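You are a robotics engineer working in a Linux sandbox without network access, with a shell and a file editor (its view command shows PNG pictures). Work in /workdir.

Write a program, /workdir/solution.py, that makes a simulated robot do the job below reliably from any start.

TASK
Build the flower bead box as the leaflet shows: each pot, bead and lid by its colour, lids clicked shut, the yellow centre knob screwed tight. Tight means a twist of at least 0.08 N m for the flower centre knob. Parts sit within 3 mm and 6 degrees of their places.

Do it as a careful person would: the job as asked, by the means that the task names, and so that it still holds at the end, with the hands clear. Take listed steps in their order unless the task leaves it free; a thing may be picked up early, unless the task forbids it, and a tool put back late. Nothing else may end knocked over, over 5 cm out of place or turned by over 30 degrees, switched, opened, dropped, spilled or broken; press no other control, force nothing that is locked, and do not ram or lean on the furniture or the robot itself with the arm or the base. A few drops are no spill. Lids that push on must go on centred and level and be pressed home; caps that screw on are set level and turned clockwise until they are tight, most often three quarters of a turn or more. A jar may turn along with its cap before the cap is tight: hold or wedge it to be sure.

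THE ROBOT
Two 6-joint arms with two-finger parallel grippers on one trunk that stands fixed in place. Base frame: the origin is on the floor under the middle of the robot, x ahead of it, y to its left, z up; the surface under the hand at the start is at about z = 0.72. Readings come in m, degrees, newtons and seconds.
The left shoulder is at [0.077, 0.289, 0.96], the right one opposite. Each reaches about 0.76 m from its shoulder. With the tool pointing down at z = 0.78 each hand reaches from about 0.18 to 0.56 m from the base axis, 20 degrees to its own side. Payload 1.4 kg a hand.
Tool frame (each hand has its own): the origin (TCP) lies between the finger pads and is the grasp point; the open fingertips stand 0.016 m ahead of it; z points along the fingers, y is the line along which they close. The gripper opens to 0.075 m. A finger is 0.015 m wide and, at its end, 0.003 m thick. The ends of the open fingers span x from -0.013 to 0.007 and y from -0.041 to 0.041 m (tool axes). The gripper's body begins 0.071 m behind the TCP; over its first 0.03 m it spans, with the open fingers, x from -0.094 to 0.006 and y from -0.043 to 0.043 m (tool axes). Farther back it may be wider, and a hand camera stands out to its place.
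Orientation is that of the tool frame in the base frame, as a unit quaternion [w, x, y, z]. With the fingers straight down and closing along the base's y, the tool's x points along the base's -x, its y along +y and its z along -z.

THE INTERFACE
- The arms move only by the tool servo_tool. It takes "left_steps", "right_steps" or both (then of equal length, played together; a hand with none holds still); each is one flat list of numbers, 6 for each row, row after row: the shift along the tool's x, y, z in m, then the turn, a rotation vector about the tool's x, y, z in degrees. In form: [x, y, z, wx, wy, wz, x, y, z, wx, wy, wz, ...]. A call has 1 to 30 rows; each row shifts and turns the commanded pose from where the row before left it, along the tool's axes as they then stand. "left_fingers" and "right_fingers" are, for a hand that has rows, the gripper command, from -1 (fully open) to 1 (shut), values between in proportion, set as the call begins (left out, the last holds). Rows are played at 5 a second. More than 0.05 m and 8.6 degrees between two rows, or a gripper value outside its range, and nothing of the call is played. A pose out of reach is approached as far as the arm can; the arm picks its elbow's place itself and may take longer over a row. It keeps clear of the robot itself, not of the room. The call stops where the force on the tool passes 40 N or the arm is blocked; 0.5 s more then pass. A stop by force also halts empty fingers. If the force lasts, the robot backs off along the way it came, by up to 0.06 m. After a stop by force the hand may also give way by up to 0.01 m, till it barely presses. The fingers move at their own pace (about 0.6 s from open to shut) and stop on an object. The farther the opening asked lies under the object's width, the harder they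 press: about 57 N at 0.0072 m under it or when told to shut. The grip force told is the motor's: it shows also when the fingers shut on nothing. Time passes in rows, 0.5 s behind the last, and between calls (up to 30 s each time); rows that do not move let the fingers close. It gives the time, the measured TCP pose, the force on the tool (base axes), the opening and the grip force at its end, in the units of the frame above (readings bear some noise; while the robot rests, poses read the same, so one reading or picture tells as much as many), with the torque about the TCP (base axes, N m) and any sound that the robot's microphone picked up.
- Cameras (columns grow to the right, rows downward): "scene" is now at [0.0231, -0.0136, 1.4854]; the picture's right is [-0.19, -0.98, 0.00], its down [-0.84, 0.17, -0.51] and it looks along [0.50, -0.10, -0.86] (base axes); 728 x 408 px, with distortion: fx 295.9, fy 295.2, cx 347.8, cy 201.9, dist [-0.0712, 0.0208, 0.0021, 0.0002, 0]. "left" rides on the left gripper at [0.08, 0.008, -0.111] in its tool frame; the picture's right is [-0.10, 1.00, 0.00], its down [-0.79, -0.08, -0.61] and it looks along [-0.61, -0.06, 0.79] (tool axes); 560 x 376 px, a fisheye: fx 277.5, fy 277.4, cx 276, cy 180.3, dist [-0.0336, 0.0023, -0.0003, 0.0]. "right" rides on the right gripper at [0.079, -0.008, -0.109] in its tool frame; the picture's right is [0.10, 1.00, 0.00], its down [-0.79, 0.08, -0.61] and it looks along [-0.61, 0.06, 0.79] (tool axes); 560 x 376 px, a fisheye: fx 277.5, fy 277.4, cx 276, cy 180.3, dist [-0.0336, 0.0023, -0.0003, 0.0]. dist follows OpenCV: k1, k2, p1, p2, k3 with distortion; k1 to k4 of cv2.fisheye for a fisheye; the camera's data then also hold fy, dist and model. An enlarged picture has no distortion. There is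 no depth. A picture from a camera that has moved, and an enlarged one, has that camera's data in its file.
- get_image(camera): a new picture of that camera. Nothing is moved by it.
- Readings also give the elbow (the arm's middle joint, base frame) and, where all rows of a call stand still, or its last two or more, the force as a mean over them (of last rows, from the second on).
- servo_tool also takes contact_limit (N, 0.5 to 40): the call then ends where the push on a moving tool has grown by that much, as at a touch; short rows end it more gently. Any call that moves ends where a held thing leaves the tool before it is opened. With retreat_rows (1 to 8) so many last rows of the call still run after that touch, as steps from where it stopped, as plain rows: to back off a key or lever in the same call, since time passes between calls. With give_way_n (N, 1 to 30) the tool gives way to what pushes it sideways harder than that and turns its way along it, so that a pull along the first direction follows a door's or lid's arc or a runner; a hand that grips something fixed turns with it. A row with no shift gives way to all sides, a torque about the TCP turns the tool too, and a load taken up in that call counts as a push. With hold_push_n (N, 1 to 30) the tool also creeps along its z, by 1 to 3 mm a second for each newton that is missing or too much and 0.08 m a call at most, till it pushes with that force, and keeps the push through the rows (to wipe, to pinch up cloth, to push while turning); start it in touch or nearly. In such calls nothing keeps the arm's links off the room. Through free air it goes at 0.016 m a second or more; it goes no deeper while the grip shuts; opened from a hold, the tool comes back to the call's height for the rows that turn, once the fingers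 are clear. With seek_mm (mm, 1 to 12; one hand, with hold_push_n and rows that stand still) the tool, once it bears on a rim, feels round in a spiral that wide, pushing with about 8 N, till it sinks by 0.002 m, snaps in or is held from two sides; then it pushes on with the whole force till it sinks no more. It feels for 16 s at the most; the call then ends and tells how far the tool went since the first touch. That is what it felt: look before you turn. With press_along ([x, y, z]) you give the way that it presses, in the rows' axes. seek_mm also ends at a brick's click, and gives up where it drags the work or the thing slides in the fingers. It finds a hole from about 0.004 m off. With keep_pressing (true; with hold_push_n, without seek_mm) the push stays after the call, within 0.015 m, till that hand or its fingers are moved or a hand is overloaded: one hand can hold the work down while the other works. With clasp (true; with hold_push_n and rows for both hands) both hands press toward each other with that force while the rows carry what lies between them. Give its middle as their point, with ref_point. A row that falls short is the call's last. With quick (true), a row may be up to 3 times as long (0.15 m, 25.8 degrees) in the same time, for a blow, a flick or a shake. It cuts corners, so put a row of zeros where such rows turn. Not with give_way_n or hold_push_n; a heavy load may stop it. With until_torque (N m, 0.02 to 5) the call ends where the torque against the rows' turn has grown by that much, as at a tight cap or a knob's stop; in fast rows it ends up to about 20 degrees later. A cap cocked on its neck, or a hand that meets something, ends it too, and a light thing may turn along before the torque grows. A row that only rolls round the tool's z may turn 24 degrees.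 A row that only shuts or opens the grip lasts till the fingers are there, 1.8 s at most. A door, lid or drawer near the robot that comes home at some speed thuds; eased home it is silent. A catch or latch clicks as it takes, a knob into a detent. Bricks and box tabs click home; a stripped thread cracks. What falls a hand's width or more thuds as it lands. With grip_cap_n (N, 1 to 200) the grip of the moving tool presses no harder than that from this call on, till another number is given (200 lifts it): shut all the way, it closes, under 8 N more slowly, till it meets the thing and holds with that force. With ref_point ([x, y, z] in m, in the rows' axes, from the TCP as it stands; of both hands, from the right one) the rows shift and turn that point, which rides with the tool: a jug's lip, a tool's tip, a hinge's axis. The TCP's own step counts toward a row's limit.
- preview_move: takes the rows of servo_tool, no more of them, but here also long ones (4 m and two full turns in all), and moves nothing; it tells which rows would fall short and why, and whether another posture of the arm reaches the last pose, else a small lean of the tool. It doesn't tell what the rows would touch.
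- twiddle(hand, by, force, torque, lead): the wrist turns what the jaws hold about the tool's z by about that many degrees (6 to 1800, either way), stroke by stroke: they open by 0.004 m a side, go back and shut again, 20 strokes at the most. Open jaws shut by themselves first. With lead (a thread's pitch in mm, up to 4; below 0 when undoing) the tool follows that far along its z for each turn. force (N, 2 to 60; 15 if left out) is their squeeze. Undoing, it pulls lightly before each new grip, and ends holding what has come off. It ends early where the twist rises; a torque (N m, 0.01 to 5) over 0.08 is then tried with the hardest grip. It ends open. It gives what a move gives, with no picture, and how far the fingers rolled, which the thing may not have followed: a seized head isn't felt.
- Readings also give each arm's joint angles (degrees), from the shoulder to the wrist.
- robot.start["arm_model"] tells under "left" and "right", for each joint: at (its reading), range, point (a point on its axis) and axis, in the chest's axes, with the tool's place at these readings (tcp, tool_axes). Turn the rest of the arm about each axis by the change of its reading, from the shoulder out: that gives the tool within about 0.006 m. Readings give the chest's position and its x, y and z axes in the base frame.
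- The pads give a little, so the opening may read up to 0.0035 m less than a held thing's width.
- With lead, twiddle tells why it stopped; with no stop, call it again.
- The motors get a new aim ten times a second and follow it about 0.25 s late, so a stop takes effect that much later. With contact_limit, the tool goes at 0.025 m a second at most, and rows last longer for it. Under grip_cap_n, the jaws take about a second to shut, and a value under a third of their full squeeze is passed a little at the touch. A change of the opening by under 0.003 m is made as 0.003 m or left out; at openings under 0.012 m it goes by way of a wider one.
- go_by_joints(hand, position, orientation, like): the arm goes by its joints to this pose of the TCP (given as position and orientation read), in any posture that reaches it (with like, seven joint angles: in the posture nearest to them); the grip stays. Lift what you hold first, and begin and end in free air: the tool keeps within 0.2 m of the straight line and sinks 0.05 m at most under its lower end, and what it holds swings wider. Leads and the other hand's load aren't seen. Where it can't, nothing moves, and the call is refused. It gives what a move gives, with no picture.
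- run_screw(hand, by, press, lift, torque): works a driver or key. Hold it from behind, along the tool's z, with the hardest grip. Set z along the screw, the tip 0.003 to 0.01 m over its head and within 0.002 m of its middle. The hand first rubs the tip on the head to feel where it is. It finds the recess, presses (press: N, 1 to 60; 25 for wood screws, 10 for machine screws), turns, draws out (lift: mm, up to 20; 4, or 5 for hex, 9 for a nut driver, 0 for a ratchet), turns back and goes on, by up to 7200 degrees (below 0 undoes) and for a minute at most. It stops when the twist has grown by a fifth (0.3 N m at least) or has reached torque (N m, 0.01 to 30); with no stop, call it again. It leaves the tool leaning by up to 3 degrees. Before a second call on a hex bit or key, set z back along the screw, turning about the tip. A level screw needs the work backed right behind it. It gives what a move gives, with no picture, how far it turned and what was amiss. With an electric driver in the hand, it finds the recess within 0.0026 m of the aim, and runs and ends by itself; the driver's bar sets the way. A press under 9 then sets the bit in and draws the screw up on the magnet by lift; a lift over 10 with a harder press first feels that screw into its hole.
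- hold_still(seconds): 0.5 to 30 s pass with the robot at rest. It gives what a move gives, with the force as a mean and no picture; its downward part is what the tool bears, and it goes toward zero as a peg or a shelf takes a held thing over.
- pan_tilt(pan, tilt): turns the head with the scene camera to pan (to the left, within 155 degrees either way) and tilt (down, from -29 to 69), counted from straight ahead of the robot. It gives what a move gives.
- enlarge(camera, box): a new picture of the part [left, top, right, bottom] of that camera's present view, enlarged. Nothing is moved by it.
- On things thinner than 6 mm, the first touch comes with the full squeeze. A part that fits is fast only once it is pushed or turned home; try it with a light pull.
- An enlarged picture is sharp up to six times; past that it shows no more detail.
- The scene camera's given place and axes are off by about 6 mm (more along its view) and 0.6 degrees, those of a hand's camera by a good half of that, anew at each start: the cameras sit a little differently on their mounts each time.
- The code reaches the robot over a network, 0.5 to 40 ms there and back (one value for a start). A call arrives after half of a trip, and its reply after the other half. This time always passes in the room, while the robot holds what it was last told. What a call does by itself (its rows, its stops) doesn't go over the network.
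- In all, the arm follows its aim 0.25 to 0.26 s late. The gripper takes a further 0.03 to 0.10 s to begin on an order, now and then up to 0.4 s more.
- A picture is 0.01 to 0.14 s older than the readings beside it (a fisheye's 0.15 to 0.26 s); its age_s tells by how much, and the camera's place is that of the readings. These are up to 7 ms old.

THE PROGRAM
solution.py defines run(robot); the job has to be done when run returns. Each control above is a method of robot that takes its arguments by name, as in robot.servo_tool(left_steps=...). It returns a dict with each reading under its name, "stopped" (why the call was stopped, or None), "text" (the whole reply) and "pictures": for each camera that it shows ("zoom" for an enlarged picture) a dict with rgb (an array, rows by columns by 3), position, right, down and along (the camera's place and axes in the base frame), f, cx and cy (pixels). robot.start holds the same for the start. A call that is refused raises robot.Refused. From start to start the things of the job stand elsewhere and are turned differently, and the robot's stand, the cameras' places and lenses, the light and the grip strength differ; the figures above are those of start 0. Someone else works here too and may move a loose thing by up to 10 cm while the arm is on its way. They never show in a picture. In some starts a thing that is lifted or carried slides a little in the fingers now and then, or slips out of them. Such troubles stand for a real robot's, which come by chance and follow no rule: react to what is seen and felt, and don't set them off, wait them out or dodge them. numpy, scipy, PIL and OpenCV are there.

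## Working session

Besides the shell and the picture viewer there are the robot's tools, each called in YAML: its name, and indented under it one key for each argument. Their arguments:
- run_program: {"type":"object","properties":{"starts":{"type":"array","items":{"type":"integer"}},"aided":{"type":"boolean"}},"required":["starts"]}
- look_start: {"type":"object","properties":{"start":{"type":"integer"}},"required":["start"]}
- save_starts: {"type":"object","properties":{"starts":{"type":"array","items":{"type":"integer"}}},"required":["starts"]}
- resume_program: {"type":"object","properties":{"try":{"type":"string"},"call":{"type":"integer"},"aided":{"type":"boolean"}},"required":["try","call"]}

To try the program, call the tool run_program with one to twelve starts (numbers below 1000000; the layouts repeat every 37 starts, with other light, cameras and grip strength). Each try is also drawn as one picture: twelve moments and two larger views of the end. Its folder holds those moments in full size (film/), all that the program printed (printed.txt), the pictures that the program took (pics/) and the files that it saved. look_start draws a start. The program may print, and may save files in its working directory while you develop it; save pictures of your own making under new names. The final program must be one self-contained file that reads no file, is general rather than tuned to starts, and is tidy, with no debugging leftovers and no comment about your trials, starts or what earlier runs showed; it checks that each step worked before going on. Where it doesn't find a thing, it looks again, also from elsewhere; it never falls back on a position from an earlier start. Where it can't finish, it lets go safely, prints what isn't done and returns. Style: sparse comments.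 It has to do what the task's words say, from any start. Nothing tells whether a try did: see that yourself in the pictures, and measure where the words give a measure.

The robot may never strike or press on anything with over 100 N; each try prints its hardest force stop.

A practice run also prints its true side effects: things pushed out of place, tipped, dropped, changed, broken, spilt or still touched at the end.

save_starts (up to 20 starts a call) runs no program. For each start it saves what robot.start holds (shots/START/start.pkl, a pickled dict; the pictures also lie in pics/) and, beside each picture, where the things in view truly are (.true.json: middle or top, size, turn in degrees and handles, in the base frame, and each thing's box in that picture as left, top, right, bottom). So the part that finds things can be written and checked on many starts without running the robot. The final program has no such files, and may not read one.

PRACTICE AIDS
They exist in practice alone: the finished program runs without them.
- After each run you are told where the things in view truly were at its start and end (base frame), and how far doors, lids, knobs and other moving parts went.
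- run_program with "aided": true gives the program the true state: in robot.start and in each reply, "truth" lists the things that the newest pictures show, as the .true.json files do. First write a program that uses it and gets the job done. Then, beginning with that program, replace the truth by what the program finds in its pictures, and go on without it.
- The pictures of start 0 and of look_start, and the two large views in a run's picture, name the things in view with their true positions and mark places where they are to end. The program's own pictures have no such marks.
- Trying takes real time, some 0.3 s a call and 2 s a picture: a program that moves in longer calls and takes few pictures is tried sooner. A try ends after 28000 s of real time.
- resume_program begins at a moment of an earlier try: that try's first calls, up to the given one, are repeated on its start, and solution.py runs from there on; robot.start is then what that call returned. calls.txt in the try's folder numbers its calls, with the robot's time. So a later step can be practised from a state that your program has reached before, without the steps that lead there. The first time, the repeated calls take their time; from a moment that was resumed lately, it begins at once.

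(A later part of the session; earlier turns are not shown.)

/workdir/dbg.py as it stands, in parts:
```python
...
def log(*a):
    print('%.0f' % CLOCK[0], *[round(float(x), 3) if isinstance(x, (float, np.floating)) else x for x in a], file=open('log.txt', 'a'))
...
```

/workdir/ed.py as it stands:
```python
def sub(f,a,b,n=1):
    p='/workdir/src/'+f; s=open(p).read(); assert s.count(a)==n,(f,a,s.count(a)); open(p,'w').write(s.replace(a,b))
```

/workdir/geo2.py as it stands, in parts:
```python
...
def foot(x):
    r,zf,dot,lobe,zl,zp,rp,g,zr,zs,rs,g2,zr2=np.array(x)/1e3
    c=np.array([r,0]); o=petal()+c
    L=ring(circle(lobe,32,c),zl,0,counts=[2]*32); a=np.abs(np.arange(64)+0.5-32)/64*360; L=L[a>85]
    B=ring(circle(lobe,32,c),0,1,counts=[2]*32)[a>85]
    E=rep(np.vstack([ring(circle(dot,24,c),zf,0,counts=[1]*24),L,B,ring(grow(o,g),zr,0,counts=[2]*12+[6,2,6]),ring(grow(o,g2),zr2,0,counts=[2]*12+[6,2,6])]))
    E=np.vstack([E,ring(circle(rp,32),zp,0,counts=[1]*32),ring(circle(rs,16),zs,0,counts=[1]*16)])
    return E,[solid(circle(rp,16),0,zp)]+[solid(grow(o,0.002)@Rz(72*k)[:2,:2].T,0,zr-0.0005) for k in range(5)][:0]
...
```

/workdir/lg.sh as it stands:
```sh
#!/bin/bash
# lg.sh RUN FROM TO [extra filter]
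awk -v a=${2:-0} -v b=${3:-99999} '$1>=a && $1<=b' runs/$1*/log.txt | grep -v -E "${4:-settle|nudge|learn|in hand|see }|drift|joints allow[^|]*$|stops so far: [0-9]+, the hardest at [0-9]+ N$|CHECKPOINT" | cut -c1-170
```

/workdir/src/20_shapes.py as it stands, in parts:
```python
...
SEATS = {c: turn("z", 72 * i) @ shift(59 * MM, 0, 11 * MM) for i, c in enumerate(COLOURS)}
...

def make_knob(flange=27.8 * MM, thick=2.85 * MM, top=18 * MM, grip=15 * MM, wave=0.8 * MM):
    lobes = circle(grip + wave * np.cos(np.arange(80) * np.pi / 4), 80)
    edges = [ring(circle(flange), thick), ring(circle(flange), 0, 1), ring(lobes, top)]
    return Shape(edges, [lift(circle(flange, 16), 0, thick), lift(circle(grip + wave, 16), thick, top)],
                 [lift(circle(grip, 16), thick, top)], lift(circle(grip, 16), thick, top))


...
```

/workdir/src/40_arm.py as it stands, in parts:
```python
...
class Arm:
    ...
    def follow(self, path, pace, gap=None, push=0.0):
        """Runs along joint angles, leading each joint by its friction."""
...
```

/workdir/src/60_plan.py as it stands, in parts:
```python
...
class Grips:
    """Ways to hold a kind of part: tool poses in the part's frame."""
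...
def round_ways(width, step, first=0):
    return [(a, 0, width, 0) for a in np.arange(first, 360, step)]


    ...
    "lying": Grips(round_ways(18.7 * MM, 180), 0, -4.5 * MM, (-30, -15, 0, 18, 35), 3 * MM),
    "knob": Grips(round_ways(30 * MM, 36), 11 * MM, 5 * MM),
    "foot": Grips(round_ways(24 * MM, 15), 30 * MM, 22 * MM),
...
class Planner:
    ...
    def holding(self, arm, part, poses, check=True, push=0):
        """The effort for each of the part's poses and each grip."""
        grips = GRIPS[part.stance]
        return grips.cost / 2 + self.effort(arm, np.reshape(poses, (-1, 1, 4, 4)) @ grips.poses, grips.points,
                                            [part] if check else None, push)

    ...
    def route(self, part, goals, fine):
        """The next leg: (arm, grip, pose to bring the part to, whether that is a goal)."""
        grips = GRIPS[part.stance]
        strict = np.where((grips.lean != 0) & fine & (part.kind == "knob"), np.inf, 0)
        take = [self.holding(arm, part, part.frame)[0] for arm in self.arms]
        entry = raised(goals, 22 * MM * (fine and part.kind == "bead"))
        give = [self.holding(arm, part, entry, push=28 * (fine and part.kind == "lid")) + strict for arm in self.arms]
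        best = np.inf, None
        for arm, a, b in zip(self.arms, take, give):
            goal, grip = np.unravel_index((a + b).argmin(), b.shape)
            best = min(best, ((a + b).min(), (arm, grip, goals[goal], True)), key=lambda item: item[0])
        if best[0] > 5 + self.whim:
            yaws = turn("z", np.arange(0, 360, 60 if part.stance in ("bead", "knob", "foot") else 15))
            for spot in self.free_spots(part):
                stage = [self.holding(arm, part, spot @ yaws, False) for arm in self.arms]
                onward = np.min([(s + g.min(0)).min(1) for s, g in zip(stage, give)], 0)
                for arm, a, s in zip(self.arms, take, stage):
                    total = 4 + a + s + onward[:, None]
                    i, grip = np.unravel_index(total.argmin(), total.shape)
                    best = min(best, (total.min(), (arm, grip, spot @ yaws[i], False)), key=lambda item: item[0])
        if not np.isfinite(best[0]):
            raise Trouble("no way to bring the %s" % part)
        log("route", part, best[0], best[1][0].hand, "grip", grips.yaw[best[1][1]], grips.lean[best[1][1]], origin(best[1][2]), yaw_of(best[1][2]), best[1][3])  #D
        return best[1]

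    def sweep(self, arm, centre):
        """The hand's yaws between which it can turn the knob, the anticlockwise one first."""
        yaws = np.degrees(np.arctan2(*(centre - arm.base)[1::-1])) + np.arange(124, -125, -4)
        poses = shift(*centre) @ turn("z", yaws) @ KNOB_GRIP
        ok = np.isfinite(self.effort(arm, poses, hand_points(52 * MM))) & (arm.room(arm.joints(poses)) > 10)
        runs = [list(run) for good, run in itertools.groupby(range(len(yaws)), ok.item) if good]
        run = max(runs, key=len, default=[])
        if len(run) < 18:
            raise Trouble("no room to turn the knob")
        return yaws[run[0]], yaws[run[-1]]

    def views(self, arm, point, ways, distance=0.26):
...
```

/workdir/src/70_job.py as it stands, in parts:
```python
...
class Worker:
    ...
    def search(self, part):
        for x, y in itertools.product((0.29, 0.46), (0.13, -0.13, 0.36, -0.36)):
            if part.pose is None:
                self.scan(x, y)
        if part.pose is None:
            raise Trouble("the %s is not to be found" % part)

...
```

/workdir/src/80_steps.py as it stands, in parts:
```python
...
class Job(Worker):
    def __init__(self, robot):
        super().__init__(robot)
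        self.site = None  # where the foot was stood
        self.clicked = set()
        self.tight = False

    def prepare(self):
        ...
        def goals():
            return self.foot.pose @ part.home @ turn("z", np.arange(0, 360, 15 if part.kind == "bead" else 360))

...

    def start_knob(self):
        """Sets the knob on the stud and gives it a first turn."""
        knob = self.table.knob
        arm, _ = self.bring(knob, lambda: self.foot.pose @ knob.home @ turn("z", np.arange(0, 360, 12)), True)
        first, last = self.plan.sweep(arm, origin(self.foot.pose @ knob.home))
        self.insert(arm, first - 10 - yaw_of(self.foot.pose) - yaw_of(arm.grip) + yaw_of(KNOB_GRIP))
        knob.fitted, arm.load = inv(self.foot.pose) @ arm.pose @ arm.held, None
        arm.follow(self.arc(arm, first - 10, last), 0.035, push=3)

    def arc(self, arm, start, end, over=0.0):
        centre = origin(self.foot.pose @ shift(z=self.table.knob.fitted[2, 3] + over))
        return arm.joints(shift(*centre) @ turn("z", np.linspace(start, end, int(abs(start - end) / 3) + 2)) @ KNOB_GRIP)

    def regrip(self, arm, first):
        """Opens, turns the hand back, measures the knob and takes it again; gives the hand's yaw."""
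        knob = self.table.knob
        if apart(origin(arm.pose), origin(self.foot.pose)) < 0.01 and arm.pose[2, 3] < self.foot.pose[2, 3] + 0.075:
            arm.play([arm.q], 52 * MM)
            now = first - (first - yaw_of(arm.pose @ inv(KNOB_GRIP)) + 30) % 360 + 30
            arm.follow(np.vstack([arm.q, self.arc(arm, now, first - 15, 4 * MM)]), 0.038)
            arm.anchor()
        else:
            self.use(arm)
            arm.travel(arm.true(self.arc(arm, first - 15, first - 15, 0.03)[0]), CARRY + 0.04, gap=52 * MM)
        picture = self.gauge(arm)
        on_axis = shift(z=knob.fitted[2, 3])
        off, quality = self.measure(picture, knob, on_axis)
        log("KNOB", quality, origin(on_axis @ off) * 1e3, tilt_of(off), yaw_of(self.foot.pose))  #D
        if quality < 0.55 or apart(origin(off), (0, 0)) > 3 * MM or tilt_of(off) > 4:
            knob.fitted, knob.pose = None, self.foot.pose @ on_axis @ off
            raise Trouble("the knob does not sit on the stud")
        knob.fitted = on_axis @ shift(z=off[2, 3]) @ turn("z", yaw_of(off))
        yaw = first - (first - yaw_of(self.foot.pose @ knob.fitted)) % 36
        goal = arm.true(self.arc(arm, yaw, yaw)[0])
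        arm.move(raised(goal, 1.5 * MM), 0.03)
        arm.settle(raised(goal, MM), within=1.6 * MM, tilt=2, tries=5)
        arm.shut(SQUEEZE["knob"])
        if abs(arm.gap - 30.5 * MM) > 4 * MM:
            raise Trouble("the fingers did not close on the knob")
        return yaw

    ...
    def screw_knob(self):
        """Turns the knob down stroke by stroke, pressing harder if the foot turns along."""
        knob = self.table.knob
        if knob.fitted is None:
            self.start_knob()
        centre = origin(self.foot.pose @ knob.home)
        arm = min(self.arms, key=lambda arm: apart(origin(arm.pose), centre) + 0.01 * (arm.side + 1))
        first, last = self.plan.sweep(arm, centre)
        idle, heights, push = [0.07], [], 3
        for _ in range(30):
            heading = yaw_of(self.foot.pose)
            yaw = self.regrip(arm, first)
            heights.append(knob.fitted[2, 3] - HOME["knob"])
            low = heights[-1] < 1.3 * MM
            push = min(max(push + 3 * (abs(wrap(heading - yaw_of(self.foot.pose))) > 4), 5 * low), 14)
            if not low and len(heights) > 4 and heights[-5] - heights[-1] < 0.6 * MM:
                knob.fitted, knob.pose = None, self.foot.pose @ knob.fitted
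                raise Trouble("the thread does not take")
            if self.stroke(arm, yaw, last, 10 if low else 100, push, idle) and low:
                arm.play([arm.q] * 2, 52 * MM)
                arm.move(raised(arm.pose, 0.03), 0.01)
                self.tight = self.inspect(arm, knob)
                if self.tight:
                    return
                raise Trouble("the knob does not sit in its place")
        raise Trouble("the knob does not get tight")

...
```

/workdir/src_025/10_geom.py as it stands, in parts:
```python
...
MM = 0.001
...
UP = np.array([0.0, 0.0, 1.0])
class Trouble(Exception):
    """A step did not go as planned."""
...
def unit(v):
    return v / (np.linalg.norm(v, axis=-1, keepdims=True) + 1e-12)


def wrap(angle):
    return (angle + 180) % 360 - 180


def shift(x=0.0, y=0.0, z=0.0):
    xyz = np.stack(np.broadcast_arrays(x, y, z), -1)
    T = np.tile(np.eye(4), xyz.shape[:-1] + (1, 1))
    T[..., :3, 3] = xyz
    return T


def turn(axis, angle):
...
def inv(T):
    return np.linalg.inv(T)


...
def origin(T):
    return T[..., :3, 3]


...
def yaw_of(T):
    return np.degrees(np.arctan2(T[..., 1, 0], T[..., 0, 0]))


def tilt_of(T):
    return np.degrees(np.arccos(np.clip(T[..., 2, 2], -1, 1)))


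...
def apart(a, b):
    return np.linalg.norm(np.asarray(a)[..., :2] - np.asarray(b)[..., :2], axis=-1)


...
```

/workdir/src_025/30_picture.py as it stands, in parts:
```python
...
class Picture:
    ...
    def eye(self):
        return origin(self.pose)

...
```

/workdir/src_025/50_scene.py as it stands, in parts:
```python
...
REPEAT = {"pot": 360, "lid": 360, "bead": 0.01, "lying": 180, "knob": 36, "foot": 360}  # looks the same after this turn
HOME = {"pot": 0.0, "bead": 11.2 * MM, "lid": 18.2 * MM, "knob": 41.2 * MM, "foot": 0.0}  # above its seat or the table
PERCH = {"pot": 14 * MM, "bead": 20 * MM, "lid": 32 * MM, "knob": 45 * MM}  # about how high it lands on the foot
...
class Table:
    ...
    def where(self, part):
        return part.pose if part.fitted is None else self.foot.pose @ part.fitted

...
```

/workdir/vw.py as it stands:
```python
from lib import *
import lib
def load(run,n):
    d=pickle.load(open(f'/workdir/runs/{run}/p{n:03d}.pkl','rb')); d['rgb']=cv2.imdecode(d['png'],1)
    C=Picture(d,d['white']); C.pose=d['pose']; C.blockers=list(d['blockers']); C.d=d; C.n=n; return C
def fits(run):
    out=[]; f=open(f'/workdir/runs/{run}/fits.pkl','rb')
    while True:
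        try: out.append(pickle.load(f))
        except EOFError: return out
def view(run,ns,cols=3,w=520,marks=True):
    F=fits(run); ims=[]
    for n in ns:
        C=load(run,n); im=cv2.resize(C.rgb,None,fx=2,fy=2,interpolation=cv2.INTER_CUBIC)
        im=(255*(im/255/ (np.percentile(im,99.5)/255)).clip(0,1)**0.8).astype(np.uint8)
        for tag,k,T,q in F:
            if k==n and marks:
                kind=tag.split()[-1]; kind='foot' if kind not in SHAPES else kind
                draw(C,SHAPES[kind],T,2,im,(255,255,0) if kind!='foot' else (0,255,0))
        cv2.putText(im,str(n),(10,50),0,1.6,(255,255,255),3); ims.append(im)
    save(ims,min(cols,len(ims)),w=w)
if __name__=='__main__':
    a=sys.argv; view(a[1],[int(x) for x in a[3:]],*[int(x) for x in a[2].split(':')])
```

```bash
cd /workdir && ./lg.sh 028_start85 1103 1305 "settle|nudge|learn|see foot" | cut -c1-130
```

```text
1103   see fitted teal lid p187 q 0.949 [382.8 -36.4 756.3] yaw -144.1 tilt 1.0
1103 FITTED teal lid 0.949 [0.09 0.93 0.08] [1.1 1.1 0.8]
1103 STEP the orange lid real 2044 cpu 98
1103 route orange lid 2.79 right grip 67.5 12.0 [ 0.448  -0.0581  0.7556] -72.96 True
1109   see orange lid p188 q 1.0 [ 493. -463.  727.] yaw -35.3 tilt 0.9
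1115   see orange lid p189 q 0.862 [ 491.9 -464.   726.8] yaw -36.8 tilt 1.2
1122   see held orange lid p190 q 0.902 [ 488.6 -461.6  743.2] yaw -36.8 tilt 1.5
1122   in hand moved along -0.326 across 1.071 [ 0.8  0.6 -0.1] trust 1.0 gap 13.8
1128   see held orange lid p191 q 0.901 [440.5 -59.9 779.2] yaw -71.8 tilt 2.1
1128   in hand moved along -2.203 across 0.993 [0.3 0.2 0.7] trust 1.0 gap 13.8
1128   see seated orange pot p191 q 0.811 [450.  -57.2 737.7] yaw -72.5 tilt 0.6
1134   see held orange lid p192 q 0.946 [450.5 -57.  764.1] yaw -73.1 tilt 0.4
1134   in hand moved along 0.285 across 0.207 [-0.1 -0.2 -0.2] trust 1.3 gap 13.8
1134   miss [-0.1008 -0.9981 -0.6083] [ 0.  -0.1  0.2]
1144   see held orange lid p193 q 0.945 [451.8 -57.4 763.3] yaw -74.0 tilt 0.5
1144   in hand moved along 1.526 across 0.433 [-0.4 -0.6 -1.2] trust 1.6 gap 13.8
1144   miss [-0.9764 -0.1019 -0.3212] [0.3 0.1 0.3]
1154   see held orange lid p194 q 0.956 [451.6 -57.3 763.3] yaw -73.6 tilt 0.6
1154   in hand moved along 1.207 across 0.185 [-0.3 -0.7 -0.9] trust 1.9 gap 13.8
1154   miss [-0.9531  0.0207 -0.296 ] [0.4 0.2 0.1]
1164   see held orange lid p195 q 0.924 [450.5 -57.  763.9] yaw -73.0 tilt 0.6
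1164   in hand moved along 0.116 across 0.229 [-0.2 -0.7 -0.3] trust 2.2 gap 13.8
1164   miss [-0.7508 -0.3306 -0.0758] [0.3 0.2 0. ]
1172   see held orange lid p196 q 0.978 [451.7 -57.2 763.3] yaw -73.5 tilt 1.1
1172   in hand moved along 0.529 across 0.652 [-0.3 -1.3 -0.7] trust 2.5 gap 13.8
1172   sunk [-0.4717  1.755   7.9811] by arm [1.4535 0.7253 7.9596]
1177   see held orange lid p197 q 0.912 [446.  -59.8 777.6] yaw -73.4 tilt 0.6
1177   in hand moved along 0.507 across 0.422 [-0.2 -1.2 -0.5] trust 3.5 gap 13.8
1177   see seated orange pot p197 q 0.938 [449.9 -57.2 737.7] yaw -73.4 tilt 0.6
1185   see held orange lid p198 q 0.946 [448.8 -57.1 763.8] yaw -73.4 tilt 0.8
1185   in hand moved along 0.323 across 0.304 [-0.2 -0.7 -0.7] trust 3.8 gap 13.8
1185   miss [-0.0356  0.5046 -0.2273] [0.4 0.3 0. ]
1194   see held orange lid p199 q 0.945 [451.4 -56.1 763. ] yaw -73.7 tilt 1.4
1194   in hand moved along 0.461 across 0.181 [-0.2 -0.9 -0.9] trust 4.1 gap 13.8
1194   sunk [-1.1699  1.7078  8.1749] by arm [2.4004 0.6837 7.8261]
1199   see held orange lid p200 q 0.934 [449.2 -59.5 780. ] yaw -73.9 tilt 0.5
1199   in hand moved along 0.417 across 0.193 [-0.2 -0.9 -0.9] trust 5.1 gap 13.8
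1199   see seated orange pot p200 q 0.891 [449.9 -57.9 737.5] yaw -73.3 tilt 0.7
1210   see held orange lid p201 q 0.989 [453.2 -57.6 763.5] yaw -73.8 tilt 1.1
1210   in hand moved along 0.811 across 0.297 [-0.2 -0.9 -1. ] trust 5.4 gap 13.8
1210   miss [-1.8216  0.2205 -0.0323] [0.1 0.5 0.1]
1214   see held orange lid p202 q 0.946 [450.7 -57.2 763.9] yaw -73.6 tilt 0.5
1214   in hand moved along 0.26 across 0.281 [-0.1 -0.5 -0.8] trust 5.7 gap 13.5
1214   miss [ 0.2661 -0.3484 -0.1596] [-0.1  0.   0.1]
1223   see held orange lid p203 q 0.978 [453.  -56.8 763.1] yaw -73.8 tilt 1.2
1223   in hand moved along 0.586 across 0.479 [-0.2 -0.9 -1.2] trust 6.0 gap 13.5
1223   sunk [-0.065   2.7732  7.8876] by arm [1.4658 0.9334 7.6368]
1225 TROUBLE the orange lid does not go in
1225 STEP the orange lid real 2409 cpu 105
1243   down 4.286
1254   foot at [ 0.4321 -0.0013  0.7281] -1.038 0.88
1254   see yellow knob p204 q 0.847 [ 410.2 -523.   726.6] yaw 17.2 tilt 0.1
1254   see orange pot p205 q 0.456 [234.4  -0.9 720. ] yaw -126.6 tilt 0.0
1254   see orange lid p205 q 0.942 [250.9   1.6 719.5] yaw -0.8 tilt 0.1
1254   see orange pot p206 q 0.442 [247.6   3.5 720.1] yaw -6.8 tilt 0.0
1254   see orange lid p206 q 0.942 [250.9   1.5 719.6] yaw -1.1 tilt 0.0
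1254   see yellow knob p207 q 0.829 [ 410.  -523.   726.6] yaw 17.4 tilt 0.1
1254 STEP the orange lid real 2453 cpu 107
1254 route orange lid 2.822 right grip 67.5 12.0 [ 0.4493 -0.0578  0.7552] -73.038 True
1262   see orange lid p210 q 0.961 [249.9   1.7 722.7] yaw -1.1 tilt 1.2
1266   see orange lid p211 q 0.904 [249.3   1.7 722.9] yaw -1.1 tilt 1.6
1272   see held orange lid p212 q 0.967 [247.7   1.1 740.9] yaw -2.2 tilt 1.9
1272   in hand moved along 1.244 across 1.487 [ 0.4  0.6 -1.1] trust 1.0 gap 13.5
1278   see held orange lid p213 q 0.978 [445.9 -58.  786.5] yaw -72.3 tilt 0.4
1278   in hand moved along -2.169 across 1.379 [-0.2 -0.7  0. ] trust 1.0 gap 13.5
1278   see seated orange pot p213 q 0.982 [450.8 -58.3 737.7] yaw -73.3 tilt 0.4
1286   see held orange lid p214 q 0.946 [450.2 -58.3 763.9] yaw -72.8 tilt 0.3
1286   in hand moved along -0.311 across 0.146 [0.1 0.  0.1] trust 1.3 gap 13.5
1286   miss [0.1602 0.1894 0.5236] [0.1 0.1 0.1]
1294   see held orange lid p215 q 0.967 [450.9 -58.2 758.5] yaw -73.6 tilt 0.4
1294   in hand moved along 0.712 across 0.245 [-0.3 -0.1 -0.9] trust 1.6 gap 13.5
1294   sunk [ 0.604  -0.1538  3.1472] by arm [0.0255 0.1545 3.1074]
1296   press 10 [-2.8, -0.9, 8.6] [ 1.1507 -1.7179  1.5712]
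1297   press 13 [-1.3, -0.1, 12.2] [ 0.5146 -2.2102  1.0845]
1298   press 16 [1.8, 0.9, 13.8] [ 0.2744 -2.6751  0.6572]
1299   press 19 [-0.6, 0.0, 17.8] [ 0.2433 -3.194   0.015 ]
1300    REPLY heard: snap
1300   press 22 [-2.0, -1.0, 21.0] [-0.0943 -3.9044 -0.7865]
1305   see fitted orange lid p216 q 0.981 [450.7 -57.3 756.8] yaw -72.9 tilt 1.3
1305 FITTED orange lid 0.981 [0.37 0.36 0.9 ] [ 1.2 -0.7 -0.2]
1305 STEP the knob real 2573 cpu 110
1305 route yellow knob 0.14 right grip 288.0 0.0 [ 0.4328 -0.0008  0.7685] 11.277 True
```

```bash
cd /workdir && ./lg.sh 028_start85 1128 1195 "learn|see |in hand" | cut -c1-130
```

```text
1130     settle [ 1.6 -0.5 -7.  -0.3 -0.5 -0.4]
1132     nudge [ 0.    0.9   0.   -0.85  0.43  0.33] [ 0.1   0.86  0.   -0.87  0.47  0.45] [0.   0.05]
1132     settle [ 0.2 -0.8 -0.3 -0.  -0.3  0. ]
1133     nudge [ 0.    0.04  0.    0.02  0.22 -0.05] [-0.02 -0.01  0.02 -0.01  0.03 -0.01] [0.02 0.07]
1133     settle [ 0.  -0.5 -0.3  0.  -0.2  0. ]
1134     nudge [ 0.    0.04  0.    0.01  0.13 -0.05] [-0.06  0.02 -0.01 -0.02  0.02 -0.02] [0.02 0.08]
1134     settle [-0.3 -0.1 -0.3  0.  -0.2  0.1]
1134   miss [-0.1008 -0.9981 -0.6083] [ 0.  -0.1  0.2]
1134     settle [-0.1 -1.  -0.6  0.  -0.1  0.2]
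1136     nudge [ 0.    0.08  0.    0.05  0.19 -0.23] [-0.02 -0.    0.01  0.02  0.01 -0.22] [0.04 0.12]
1136     settle [-0.1 -0.5 -0.6  0.1 -0.1  0. ]
1137     nudge [ 0.    0.07  0.    0.02  0.12 -0.03] [ 0.02 -0.01  0.03 -0.05  0.02  0.  ] [0.06 0.15]
1137     settle [-0.1 -0.7 -0.6  0.1 -0.1 -0. ]
1138     nudge [ 0.    0.07  0.    0.05  0.15 -0.01] [ 0.01  0.   -0.01 -0.   -0.    0.  ] [0.08 0.19]
1138     settle [-0.1 -0.8 -0.6  0.1 -0.1 -0. ]
1139     nudge [ 0.    0.07  0.    0.06  0.18 -0.01] [ 0.03 -0.    0.01  0.01 -0.01  0.01] [0.1  0.22]
1139     settle [ 0.1 -1.  -0.6  0.1 -0.1 -0. ]
1140     nudge [ 0.    0.07  0.    0.04  0.26 -0.01] [-0.02  0.02 -0.04  0.05  0.07 -0.  ] [0.11 0.24]
1140     settle [-0.1 -0.6 -0.6  0.2 -0.1 -0. ]
1141     nudge [ 0.    0.07  0.    0.03  0.15 -0.01] [ 0.05 -0.01  0.02 -0.06  0.11 -0.03] [0.13 0.28]
1141     settle [-0.3 -0.7 -0.6  0.2  0.  -0.1]
1142     nudge [0.   0.07 0.   0.08 0.15 0.05] [ 0.04  0.03 -0.05  0.07  0.08  0.01] [0.14 0.3 ]
1142     settle [-0.1 -0.7 -0.5  0.3  0.  -0.1]
1144     nudge [0.   0.07 0.   0.06 0.17 0.06] [-0.01  0.01 -0.   -0.01  0.    0.1 ] [0.16 0.32]
1144     settle [-0.2 -0.7 -0.4  0.3  0.   0. ]
1144   miss [-0.9764 -0.1019 -0.3212] [0.3 0.1 0.3]
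1144     settle [-1.  -0.3 -0.4  0.3  0.2  0.3]
1146     nudge [ 0.    0.05  0.    0.14 -0.13 -0.27] [-0.07 -0.04  0.08 -0.05 -0.08 -0.2 ] [0.18 0.37]
1146     settle [-1.   0.2 -0.4  0.3  0.1  0.2]
1147     nudge [ 0.    0.06  0.    0.11 -0.23 -0.12] [ 0.   -0.01 -0.01 -0.01 -0.   -0.1 ] [0.2 0.4]
1147     settle [-1.1  0.2 -0.5  0.3  0.1  0.1]
1148     nudge [ 0.    0.07  0.    0.13 -0.22 -0.02] [ 0.02  0.04 -0.07  0.06  0.    0.07] [0.21 0.41]
1148     settle [-1.1  0.  -0.5  0.3  0.1  0.1]
1149     nudge [ 0.    0.07  0.    0.14 -0.18 -0.08] [-0.01  0.02 -0.01  0.   -0.03 -0.17] [0.22 0.43]
1149     settle [-1.   0.1 -0.4  0.3  0.1 -0.1]
1150     nudge [ 0.    0.05  0.    0.14 -0.18  0.09] [ 0.02 -0.    0.    0.    0.    0.07] [0.23 0.46]
1150     settle [-0.9 -0.1 -0.4  0.3  0.1 -0. ]
1152     nudge [ 0.    0.05  0.    0.14 -0.12  0.03] [ 0.01 -0.    0.    0.   -0.    0.01] [0.25 0.48]
1152     settle [-0.8 -0.2 -0.4  0.3  0.1 -0. ]
1153     nudge [ 0.    0.05  0.    0.14 -0.08  0.03] [-0.01  0.   -0.   -0.    0.   -0.01] [0.26 0.5 ]
1153     settle [-0.9 -0.1 -0.4  0.3  0.1 -0. ]
1154     nudge [ 0.    0.05  0.    0.14 -0.12  0.03] [ 0.02  0.03 -0.05  0.03 -0.05 -0.  ] [0.27 0.52]
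1154     settle [-0.8 -0.3 -0.4  0.2  0.1 -0. ]
1154   miss [-0.9531  0.0207 -0.296 ] [0.4 0.2 0.1]
1154     settle [-1.   0.  -0.3  0.4  0.2  0.1]
1156     nudge [ 0.    0.04  0.    0.13 -0.17 -0.08] [-0.03  0.   -0.03  0.08 -0.05 -0.17] [0.27 0.53]
1156     settle [-0.8  0.3 -0.4  0.4  0.1 -0. ]
1157     nudge [ 0.    0.05  0.    0.09 -0.18  0.07] [-0.02  0.    0.01 -0.04 -0.   -0.01] [0.29 0.55]
1157     settle [-1.   0.4 -0.3  0.4  0.1 -0. ]
1158     nudge [ 0.    0.04  0.    0.11 -0.22  0.07] [-0.03  0.   -0.   -0.   -0.06 -0.01] [0.3  0.57]
1158     settle [-1.   0.4 -0.3  0.3  0.1 -0. ]
1159     nudge [ 0.    0.04  0.    0.12 -0.25  0.06] [-0.02 -0.    0.01  0.01  0.   -0.01] [0.31 0.6 ]
1159     settle [-1.   0.6 -0.3  0.4  0.1 -0. ]
1160     nudge [ 0.    0.04  0.    0.09 -0.3   0.06] [ 0.03  0.   -0.01 -0.01 -0.01  0.01] [0.32 0.61]
1160     settle [-0.9  0.3 -0.3  0.3  0.1 -0. ]
1161     nudge [ 0.    0.04  0.    0.11 -0.21  0.06] [ 0.03 -0.    0.01  0.01 -0.01  0.01] [0.33 0.64]
1161     settle [-0.7  0.1 -0.3  0.3  0.1 -0. ]
1163     nudge [ 0.    0.04  0.    0.1  -0.13  0.07] [-0.02  0.    0.    0.01 -0.11  0.05] [0.34 0.65]
1163     settle [-0.6 -0.  -0.3  0.2  0.   0. ]
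1164     nudge [ 0.    0.04  0.    0.08 -0.08 -0.  ] [0. 0. 0. 0. 0. 0.] [0.35 0.67]
1164     settle [-0.6 -0.  -0.3  0.2  0.   0. ]
1164   miss [-0.7508 -0.3306 -0.0758] [0.3 0.2 0. ]
1164     settle [-0.8 -0.3 -2.6  0.3  0.2  0. ]
1165     nudge [ 0.    0.33  0.   -0.07 -0.03 -0.01] [-0.03  0.07 -0.07 -0.07  0.03 -0.02] [0.42 0.7 ]
1165     settle [-1.4 -0.3 -2.4  0.3  0.2  0. ]
1166     nudge [ 0.    0.31  0.    0.06 -0.15 -0.01] [ 0.03 -0.01  0.    0.11 -0.03  0.02] [0.5 0.7]
1166     settle [-0.8 -0.4 -2.4  0.3  0.1  0. ]
1168     nudge [ 0.    0.32  0.   -0.05 -0.03 -0.01] [-0.02  0.03 -0.05 -0.05  0.01 -0.  ] [0.57 0.7 ]
1168     settle [-1.2 -0.4 -2.4  0.3  0.2  0. ]
1168     settle [-1.2 -0.4 -4.   0.3  0.2  0. ]
1169     nudge [ 0.    0.52  0.   -0.11 -0.08 -0.01] [ 0.09  0.07 -0.1   0.02 -0.    0.03] [0.68 0.7 ]
1169     settle [-1.1 -1.2 -3.9  0.2  0.2 -0. ]
1170     nudge [ 0.    0.5   0.   -0.04  0.16  0.01] [-0.06  0.24 -0.47  0.4  -0.   -0.08] [0.7 0.7]
1170     settle [-1.5 -0.9 -4.   0.3  0.  -0.1]
1171     nudge [0.   0.51 0.   0.   0.   0.06] [-0.06  0.1  -0.13  0.09 -0.09  0.09] [0.7 0.7]
1171     settle [-1.7 -0.9 -3.8  0.3 -0.1  0.1]
1172   sunk [-0.4717  1.755   7.9811] by arm [1.4535 0.7253 7.9596]
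1179     settle [ 2.7  0.7 -5.2  0.2 -0.2  0.2]
1180     nudge [ 0.    0.67  0.   -1.07  0.18 -0.21] [ 0.1   1.   -0.03 -1.31  0.34 -0.25] [0.13 0.02]
1180     settle [ 0.  -0.2  2.4  0.4  0.3 -0.1]
1182     nudge [ 0.   -0.31  0.    0.26  0.09  0.11] [-0.09 -0.79  0.06  0.33 -0.03  0.06] [0.01 0.24]
1182     settle [-1.  -0.2 -3.5  0.1  0.6  0. ]
1183     nudge [ 0.    0.46  0.   -0.13 -0.11 -0.01] [ 0.01  0.94 -0.06 -0.18 -0.26  0.03] [-0.11  0.02]
1183     settle [ 1.2  0.   3.5  0.3 -0.1  0. ]
1184     nudge [ 0.   -0.45  0.    0.11  0.17 -0.04] [ 0.05 -0.17  0.02  0.18  0.2  -0.03] [-0.04 -0.11]
1184     settle [ 1.4  0.4  2.3  0.5 -0.  -0. ]
1185     nudge [ 0.   -0.29  0.   -0.08  0.1   0.02] [ 0.05 -0.32  0.03 -0.03  0.16  0.01] [-0.05 -0.1 ]
1185     settle [ 0.4  0.1 -0.1  0.4  0.3 -0.1]
1185   miss [-0.0356  0.5046 -0.2273] [0.4 0.3 0. ]
1185     settle [-0.   0.5 -2.7  0.4  0.3  0. ]
1187     nudge [ 0.    0.36  0.   -0.31 -0.13  0.01] [ 0.    0.06 -0.01 -0.62 -0.21 -0.01] [0.03 0.04]
1187     settle [-2.1 -1.5 -2.3 -0.   0.7 -0. ]
1188     nudge [0.   0.3  0.   0.32 0.08 0.02] [ 0.01  0.02 -0.04  0.06  0.03  0.01] [0.1  0.16]
1188     settle [-2.  -1.5 -2.4  0.   0.7 -0. ]
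1189     nudge [0.   0.3  0.   0.31 0.07 0.02] [-0.07 -0.    0.01  0.03 -0.03  0.02] [0.17 0.3 ]
1189     settle [-2.1 -1.  -2.3 -0.   0.6  0.1]
1189     settle [-2.1 -1.  -4.  -0.   0.6  0.1]
1190     nudge [ 0.    0.51  0.    0.11 -0.06 -0.04] [ 0.06  0.06 -0.07  0.05  0.01 -0.03] [0.29 0.51]
1190     settle [-1.9 -1.4 -3.8  0.   0.6 -0. ]
1192     nudge [0.   0.49 0.   0.14 0.07 0.02] [-0.01  0.05 -0.09  0.1  -0.02  0.  ] [0.4 0.7]
1192     settle [-1.9 -1.4 -3.9  0.   0.6 -0. ]
1193     nudge [0.   0.5  0.   0.13 0.07 0.01] [-0.05 -0.   -0.   -0.01  0.04  0.02] [0.52 0.7 ]
1193     settle [-2.2 -0.9 -3.9  0.1  0.6  0.1]
1194   sunk [-1.1699  1.7078  8.1749] by arm [2.4004 0.6837 7.8261]
```

```bash
cd /workdir && grep -n TROUBLE runs/028_start83/log.txt; T=$(grep TROUBLE runs/028_start83/log.txt | head -1 | cut -d' ' -f1); ./lg.sh 028_start83 $((T-25)) $((T+75)) "settle|nudge|learn|see .* (pot|lid|knob) p" | cut -c1-190; cat runs/028_start83/printed.txt | head -20
```

```text
168:121 TROUBLE stopped in row 24 (left hand): the held thing left the tool; the commanded pose is now the measured one
485:379 TROUBLE the red pot is not where it was
115   in hand moved along -0.575 across 0.309 [ 0.1  0.1 -0. ] trust 1.7 gap 44.7
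121    REPLY stopped in row 24 (left hand): the held thing left the tool; the commanded pose is now the measured one
121 TROUBLE stopped in row 24 (left hand): the held thing left the tool; the commanded pose is now the measured one
121 STEP the foot real 222 cpu 25
134   foot at [ 0.4658 -0.1395  0.7269] 0.016 0.9
134 STEP the foot real 247 cpu 28
134 route blue bead 0.157 left grip 225.0 0.0 [0.25   0.     0.7282] 60.0 True
149   see blue bead p43 q 0.99 [383. -22. 734.] yaw -0.0 tilt 0.7
149   slid [383.0179 -21.9879 734.1451]
155   see blue bead p44 q 0.948 [382.1 -23.  733.9] yaw 0.0 tilt 0.6
155   slid [382.1395 -22.9428 734.0469]
162   see held blue bead p45 q 0.878 [381.3 -23.2 752.5] yaw -0.1 tilt 1.3
162   in hand moved along 0.186 across 0.425 [0.4 0.2 0. ] trust 1.7 gap 18.1
167   see held blue bead p46 q 0.805 [248.9   0.1 758.4] yaw 59.5 tilt 1.0
167   in hand moved along 1.176 across 0.35 [-0.8 -0.  -0. ] trust 2.7 gap 18.1
174   down -0.789
178 route red bead 0.157 left grip 0.0 0.0 [0.295  0.045  0.7282] 0.0 True
187   see red bead p47 q 0.896 [317.5  37.7 724.8] yaw -0.1 tilt 1.4
187   slid [316.2096  37.7736 727.3764]
193   see red bead p48 q 0.854 [315.2  36.9 726.7] yaw -0.2 tilt 0.1
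193   slid [314.7141  36.9242 727.4444]
Trouble with the foot: stopped in row 24 (left hand): the held thing left the tool; the commanded pose is now the measured one
Trouble with the red pot: the red pot is not where it was
The box is built.
```

```bash
cd /workdir && grep -n TROUBLE runs/028_start55/log.txt runs/028_start42/log.txt; for s in 55 42; do T=$(grep "does not go in" runs/028_start$s/log.txt | head -1 | cut -d' ' -f1); ./lg.sh 028_start$s $((T-110)) $((T+75)) "settle|nudge|learn|see |in hand" | cut -c1-150; done
```

```text
runs/028_start55/log.txt:1311:883 TROUBLE the red lid does not go in
runs/028_start55/log.txt:1916:1268 TROUBLE no room to turn the knob
runs/028_start42/log.txt:423:293 TROUBLE the blue pot is not where it was
runs/028_start42/log.txt:1326:874 TROUBLE the purple lid does not go in
774   miss [-0.0488  0.4329  0.7239] [-0.4 -0.3  0. ]
785   sunk [-0.4266  0.8219 12.6016] by arm [ 1.0478  0.2007 12.0068]
789 FITTED orange bead 0.917 [0.04 0.18 0.  ] [-0.3 -0.3 -0. ]
789 STEP the red lid real 1438 cpu 80
789 route red lid 5.287 right grip 22.5 24.0 [0.4726 0.0289 0.7551] 2.79 True
822   miss [1.3786 0.8074 1.6262] [ 0.1 -0.7 -0.3]
824   miss [0.0532 0.0492 0.4007] [-0.1 -0.5 -0.1]
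832   sunk [1.6774 1.2053 7.9713] by arm [0.8442 1.4258 6.9416]
846   miss [-0.1749 -0.5987 -0.5122] [-0.5 -0.4 -0.1]
858   sunk [0.6866 0.884  7.3317] by arm [1.286  0.5754 6.7241]
872   miss [ 0.102  -0.351  -0.2906] [-0.4 -0.4 -0.1]
880   sunk [1.464  1.     8.3826] by arm [-0.059   1.1038  7.2861]
883 TROUBLE the red lid does not go in
883 STEP the red lid real 1741 cpu 86
900   down 3.221
911   foot at [0.4154 0.0244 0.7288] 2.893 0.947
911 STEP the red lid real 1787 cpu 87
911 route red lid 5.076 right grip 22.5 24.0 [0.4743 0.0274 0.7552] 2.893 True
952   miss [-2.5921  0.8594 -1.2338] [0.3 0.8 0.2]
954   miss [-0.4059 -0.1147 -0.7082] [-0.   0.3 -0.1]
766   sunk [-0.0303  0.2507  2.0711] by arm [ 0.0154 -0.1943  1.9768]
768   press 10 [1.9, 1.0, 9.3] [ 0.1733 -1.8721 -0.3649]
769   press 13 [-6.7, -2.1, 12.5] [-0.6663 -2.1903 -1.2426]
770   press 16 [1.1, 0.1, 15.4] [-0.6396 -2.4077 -1.8488]
772   press 19 [-3.2, -0.7, 18.1] [-1.0504 -2.4709 -2.6612]
773    REPLY heard: snap
773   press 22 [-2.4, 0.1, 21.2] [-1.7051 -2.3257 -4.2368]
777 FITTED red lid 0.902 [ 0.22 -0.57 -0.89] [-0.5 -0.4  1.7]
777 STEP the purple lid real 1457 cpu 73
777 route purple lid 5.323 right grip 22.5 24.0 [0.4384 0.0547 0.7549] 73.962 True
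810   miss [-0.5488 -0.2941 -0.0206] [-0.2 -0.5  0.1]
819   sunk [ 2.048  -0.2981  9.0298] by arm [1.3051 1.0098 8.4157]
833   miss [ 0.6172 -0.5386  0.2496] [-0.1 -0.6 -0.1]
835   miss [0.0529 0.013  0.0544] [ 0.  -0.4 -0.1]
847   sunk [ 1.8219 -0.4106  7.1235] by arm [1.0143 1.0366 6.5509]
862   miss [ 0.0564 -0.2903  1.365 ] [ 0.1 -0.4  0.1]
871   sunk [ 1.5433 -0.2485  7.3047] by arm [0.763  0.0002 6.0275]
874 TROUBLE the purple lid does not go in
874 STEP the purple lid real 1725 cpu 79
890   down 4.544
901   foot at [ 0.4218 -0.002   0.7326] 0.769 0.912
901 STEP the purple lid real 1768 cpu 81
901 route purple lid 2.593 left grip 202.5 0.0 [0.4392 0.0543 0.7552] 72.769 True
934   miss [ 0.5094 -1.0801  0.4322] [-0.4 -0.   0.1]
939   miss [-0.0222  0.3468 -0.1251] [ 0.1  0.3 -0.2]
948   sunk [-0.9693 -1.6972  7.3844] by arm [ 1.133  -1.8848  7.0379]
```

```bash
cd /workdir && cat > bias2.py <<'E'
from vw import *
import collections,re
rows=[]
for run in sorted(glob.glob('runs/028_start*')+glob.glob('runs/025_start*')):
    run=run[5:]; F=fits(run); foot={n:T for tag,n,T,q in F if tag=='foot'}; held={n:(tag,T) for tag,n,T,q in F if tag.startswith('held')}
    n=None; lean=0
    for l in open(f'runs/{run}/log.txt'):
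        m=re.search(r'see held .* p(\d+)',l)
        if m: n=int(m[1])
        m=re.search(r'route .* (left|right) grip (\S+) (\S+)',l)
        if m: hand,lean=m[1],float(m[3])
        if ' sunk ' in l:
            tag,T=held[n]; _,c,k=tag.split(); home=SEATS.get(c,np.eye(4))@shift(z=HOME[k]); P=foot[n]@home
            o=np.array(re.search(r'sunk \[(.*?)\]',l)[1].split(),float)
            d=pickle.load(open(f'runs/{run}/p{n:03d}.pkl','rb')); eye=origin(d['pose'])
            ray=unit(origin(P)-eye); h=unit(np.r_[ray[:2],0]); a=np.cross(UP,h); e=(origin(T)-origin(P))*1e3; f=P[:3,:3]@o
            yaw=yaw_of(inv(P)@T)
            rows.append((k,c,run,hand,lean,np.degrees(np.arccos(-ray[2])),e@h,e@a,e[2],f@h,f@a,f[2],yaw,tilt_of(inv(P)@T)))
pickle.dump(rows,open('sunk.pkl','wb'))
E
python3 bias2.py; python3 - <<'E'
import pickle,numpy as np
np.set_printoptions(precision=2,suppress=True,linewidth=200)
rows=pickle.load(open('/workdir/sunk.pkl','rb'))
need={'pot':4.5,'bead':15.5,'lid':4.6,'knob':8.4}
for k in need:
    R=[r for r in rows if r[0]==k]; V=np.array([r[4:] for r in R]); ok=V[:,7]<need[k]
    print(k,len(R),'fail',(~ok).sum(),'cols lean,view,rawalong,rawacross,rawz,along,across,z,yaw,tilt')
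    print('  ok ',V[ok].mean(0),V[ok].std(0))
    if k=='lid':
        for c in ('red','purple','blue','teal','orange'):
            m=np.array([r[1]==c for r in R]); print('  ',c,(m&~ok).sum(),m.sum(),V[m&ok].mean(0),V[m&ok].std(0))
        for l in sorted(set(V[:,0])):
            m=V[:,0]==l; print('  lean',l,(m&~ok).sum(),m.sum(),V[m&ok].mean(0))
        for r,v in zip(R,V):
            if v[7]>=need[k]: print(r[1:4],v)
E
```

```text
pot 126 fail 5 cols lean,view,rawalong,rawacross,rawz,along,across,z,yaw,tilt
  ok  [ 8.66 38.41  0.09 -0.01  0.59 -0.02 -0.01  0.71  0.03  0.7 ] [11.18 10.03  0.7   0.35  1.05  0.57  0.35  1.04  0.32  0.55]
bead 118 fail 4 cols lean,view,rawalong,rawacross,rawz,along,across,z,yaw,tilt
  ok  [-1.05 30.25 -0.64  0.03 13.03 -0.12  0.03 12.18 28.59  1.16] [ 5.75  5.36  1.11  0.48  1.65  0.73  0.49  0.96 59.11  0.65]
lid 134 fail 24 cols lean,view,rawalong,rawacross,rawz,along,across,z,yaw,tilt
  ok  [ 3.62 32.47  0.15  0.03  2.38 -0.06  0.03  2.74  0.16  0.64] [10.79  9.13  0.57  0.39  0.74  0.54  0.39  0.55  0.92  0.34]
   red 7 29 [ 2.36 31.33  0.44  0.01  2.13  0.09  0.01  2.81  0.26  0.59] [11.89 10.1   0.53  0.41  1.17  0.42  0.4   0.63  0.9   0.29]
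   purple 5 27 [ 7.64 35.61 -0.14  0.05  2.58 -0.34  0.05  2.85  0.19  0.62] [10.58  8.42  0.59  0.41  0.54  0.53  0.41  0.57  0.75  0.36]
   blue 7 29 [ 5.27 34.13  0.12  0.07  2.52 -0.05  0.07  2.78  0.01  0.64] [11.    9.46  0.51  0.32  0.6   0.6   0.32  0.59  1.28  0.27]
   teal 2 24 [ 0.73 29.7   0.23  0.03  2.33  0.04  0.03  2.67  0.22  0.58] [10.66  9.34  0.51  0.38  0.51  0.48  0.38  0.37  0.79  0.35]
   orange 3 25 [ 2.09 31.61  0.12 -0.01  2.33 -0.04 -0.01  2.59  0.11  0.77] [7.97 6.73 0.54 0.41 0.54 0.54 0.41 0.5  0.72 0.38]
  lean -14.0 0 11 [-14.    17.13   0.51  -0.01   1.53   0.22  -0.01   2.45   0.57   0.62]
  lean 0.0 5 77 [ 0.   29.56  0.1   0.06  2.33 -0.08  0.06  2.66  0.11  0.65]
  lean 12.0 6 14 [12.   39.48  0.04 -0.16  2.83 -0.19 -0.16  3.09 -0.16  0.52]
  lean 24.0 13 32 [24.   49.46  0.19  0.03  2.84 -0.07  0.03  3.06  0.25  0.65]
('red', '025_start45', 'right') [ 0.   29.27  0.6  -2.96  6.25  0.35 -2.95  6.67 -0.03  0.22]
('red', '025_start45', 'right') [ 0.   29.27 -0.92 -0.89  5.95 -1.09 -0.89  6.24 -0.16  0.5 ]
('blue', '025_start50', 'right') [24.   50.24 -0.31 -1.29  5.27  0.   -1.29  5.02  2.57  0.15]
('red', '025_start51', 'right') [ 0.   28.13  2.66 -0.02  6.83  2.42 -0.02  7.24  0.69  1.14]
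('blue', '025_start53', 'right') [24.   48.45  2.75  0.31  5.69  1.81  0.3   6.46 -0.42  0.94]
('teal', '025_start53', 'right') [24.   50.18  1.35  1.35  6.61  1.72  1.35  6.33  1.13  1.74]
('purple', '028_start42', 'right') [24.   46.48  1.67 -1.11  9.02  1.64 -1.11  9.05  0.46  1.12]
('purple', '028_start42', 'right') [24.   46.72  2.36 -1.11  6.31  1.41 -1.1   7.14 -0.8   0.94]
('purple', '028_start42', 'right') [24.   46.27  2.84 -0.84  5.9   1.23 -0.83  7.32 -1.05  0.57]
('purple', '028_start42', 'left') [ 0.   28.3   1.26  1.38  7.59  1.38  1.38  7.39  0.34  1.16]
('red', '028_start55', 'right') [24.   47.1   2.97  0.39  7.15  1.99  0.39  7.98 -0.84  0.64]
('red', '028_start55', 'right') [24.   47.5   2.01  0.52  6.46  0.98  0.51  7.33 -0.29  0.84]
('red', '028_start55', 'right') [24.   46.82  2.16  0.32  8.    1.7   0.32  8.39  1.06  0.84]
('red', '028_start55', 'right') [24.   48.37  3.52  0.19  7.28  2.78  0.19  7.87 -0.62  1.08]
('purple', '028_start55', 'right') [24.   48.05  1.9  -0.4   6.14  1.71 -0.4   6.3   1.12  0.22]
('blue', '028_start55', 'right') [12.   38.16  1.71 -0.18  7.55  1.75 -0.18  7.5   0.72  0.81]
('blue', '028_start77', 'right') [24.   49.51  2.08 -2.11  3.77  0.47 -2.08  5.08  1.73  0.51]
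('blue', '028_start77', 'right') [24.   49.38 -1.54  0.78  5.88 -0.8   0.79  5.27  2.39  1.06]
('teal', '028_start77', 'right') [ 0.   27.73  1.96 -0.24  6.6   1.96 -0.24  6.6   0.62  1.16]
('blue', '028_start85', 'right') [12.   39.99  1.17  0.85  6.6   1.16  0.85  6.61 -0.58  1.15]
('blue', '028_start85', 'right') [12.   39.6  -0.51 -0.72  6.56 -0.79 -0.72  6.89 -1.14  1.51]
('orange', '028_start85', 'right') [12.   39.84  1.87  0.97  7.63  1.55  0.96  7.98 -0.78  1.46]
('orange', '028_start85', 'right') [12.   40.06  1.55  1.59  7.87  1.26  1.58  8.19 -0.9   1.54]
('orange', '028_start85', 'right') [12.   39.18  3.04  0.86  7.46  2.67  0.86  7.88 -1.13  1.49]
knob 22 fail 0 cols lean,view,rawalong,rawacross,rawz,along,across,z,yaw,tilt
  ok  [  0.    31.26  -0.93  -0.18   6.45  -0.89  -0.18   6.4  -13.2    0.96] [  0.     1.23   0.26   0.35   0.39   0.24   0.35   0.41 114.24   0.57]
```

```bash
cd /workdir && cp -r src src_028 && python3 - <<'E'
from ed import sub
sub('20_shapes.py','def make_knob(flange=27.8 * MM, thick=2.85 * MM, top=18 * MM, grip=15 * MM, wave=0.8 * MM):','def make_knob(flange=28.1 * MM, thick=2.9 * MM, top=18.2 * MM, grip=15.2 * MM, wave=0.8 * MM):')
sub('50_scene.py','"knob": 41.2 * MM','"knob": 39.6 * MM')
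sub('60_plan.py','Grips(round_ways(30 * MM, 36), 11 * MM, 5 * MM)','Grips(round_ways(30 * MM, 36), 12 * MM, 6 * MM)')
sub('60_plan.py','''        strict = np.where((grips.lean != 0) & fine & (part.kind == "knob"), np.inf, 0)
''','')
sub('60_plan.py','''        give = [self.holding(arm, part, entry, push=28 * (fine and part.kind == "lid")) + strict for arm in self.arms]
''','''        give = [self.holding(arm, part, entry, push=28 * (fine and part.kind == "lid")) for arm in self.arms]
        if fine and part.kind == "knob":
            give = [np.where((grips.lean == 0) & (len(self.sweep(arm, origin(goals[0]))) > 24), cost, np.inf)
                    for arm, cost in zip(self.arms, give)]
''')
sub('60_plan.py','''        """The hand's yaws between which it can turn the knob, the anticlockwise one first."""''','''        """The hand's yaws, in clockwise order, through which it can turn the knob."""''')
sub('60_plan.py','''        run = max(runs, key=len, default=[])
        if len(run) < 18:
            raise Trouble("no room to turn the knob")
        return yaws[run[0]], yaws[run[-1]]
''','''        return yaws[max(runs, key=len, default=[])]
''')
sub('80_steps.py','''    def start_knob(self):
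        """Sets the knob on the stud and gives it a first turn."""''','''    def swing(self, arm):
        yaws = self.plan.sweep(arm, origin(self.foot.pose @ self.table.knob.home))
        if len(yaws) < 16:
            raise Trouble("no room to turn the knob")
        return yaws[0], yaws[-1]

    def start_knob(self):
        """Sets the knob on the stud and gives it a first turn; gives the arm that holds it."""''')
sub('80_steps.py','''        first, last = self.plan.sweep(arm, origin(self.foot.pose @ knob.home))
''','''        first, last = self.swing(arm)
''')
sub('80_steps.py','''        arm.follow(self.arc(arm, first - 10, last), 0.035, push=3)
''','''        arm.follow(self.arc(arm, first - 10, last), 0.035, push=5)
        return arm
''')
sub('80_steps.py','''            knob.fitted, knob.pose = None, self.foot.pose @ on_axis @ off
            raise Trouble("the knob does not sit on the stud")
        knob.fitted = on_axis''','''            if self.askew:  # seen twice: only then is it safe to lift
                knob.fitted, knob.pose = None, self.foot.pose @ on_axis @ off
            self.askew = not self.askew
            raise Trouble("the knob does not sit on the stud")
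        self.askew = False
        knob.fitted = on_axis''')
sub('80_steps.py','''        self.tight = False
''','''        self.askew = self.tight = False  # the knob
''')
sub('80_steps.py','''pressing harder if the foot turns along."""
        knob = self.table.knob
        if knob.fitted is None:
            self.start_knob()
        centre = origin(self.foot.pose @ knob.home)
        arm = min(self.arms, key=lambda arm: apart(origin(arm.pose), centre) + 0.01 * (arm.side + 1))
        first, last = self.plan.sweep(arm, centre)
        idle, heights, push = [0.07], [], 3
''','''pressing harder if it does not sink or the foot turns along."""
        knob = self.table.knob
        if knob.fitted is None:
            arm = self.start_knob()
        else:
            arm = max(self.arms, key=lambda arm: len(self.plan.sweep(arm, origin(self.table.where(knob)))))
        first, last = self.swing(arm)
        idle, heights, push = [0.07], [np.inf], 5
''')
sub('80_steps.py','''            push = min(max(push + 3 * (abs(wrap(heading - yaw_of(self.foot.pose))) > 4), 5 * low), 14)
            if not low and len(heights) > 4 and heights[-5] - heights[-1] < 0.6 * MM:
                knob.fitted, knob.pose = None, self.foot.pose @ knob.fitted
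                raise Trouble("the thread does not take")
''','''            stalled = not low and heights[-2] - heights[-1] < 0.3 * MM
            if stalled or abs(wrap(heading - yaw_of(self.foot.pose))) > 4:
                push = min(push + 3, 14)
''')
E
grep -n "CHECKPOINT theorangelid" runs/028_start85/log.txt; awk '$0 ~ /^ *(9[0-9][0-9]|1[0-9][0-9][0-9])/' runs/028_start85/calls.txt | awk '{print}' | grep -n "" | head -0; grep -E " 13(4|5|6)[0-9]\.[0-9]" runs/028_start85/calls.txt | cut -c1-120 | head -30; head -3 runs/028_start85/calls.txt | cut -c1-200
```

```text
1819:1305 CHECKPOINT theorangelid call 940
963 1341.0 s servo_tool
964 1341.1 s enlarge
965 1345.3 s servo_tool
966 1346.1 s servo_tool
967 1349.7 s servo_tool
968 1350.4 s go_by_joints
969 1350.4 s enlarge
970 1352.4 s servo_tool
971 1354.5 s servo_tool
972 1358.1 s servo_tool
973 1359.3 s servo_tool
974 1363.0 s servo_tool
975 1363.8 s go_by_joints
976 1363.8 s enlarge
977 1365.7 s servo_tool
978 1366.8 s servo_tool
979 1368.2 s servo_tool
980 1369.3 s servo_tool
1 0.8 s go_by_joints
2 5.0 s servo_tool
3 5.7 s go_by_joints
```

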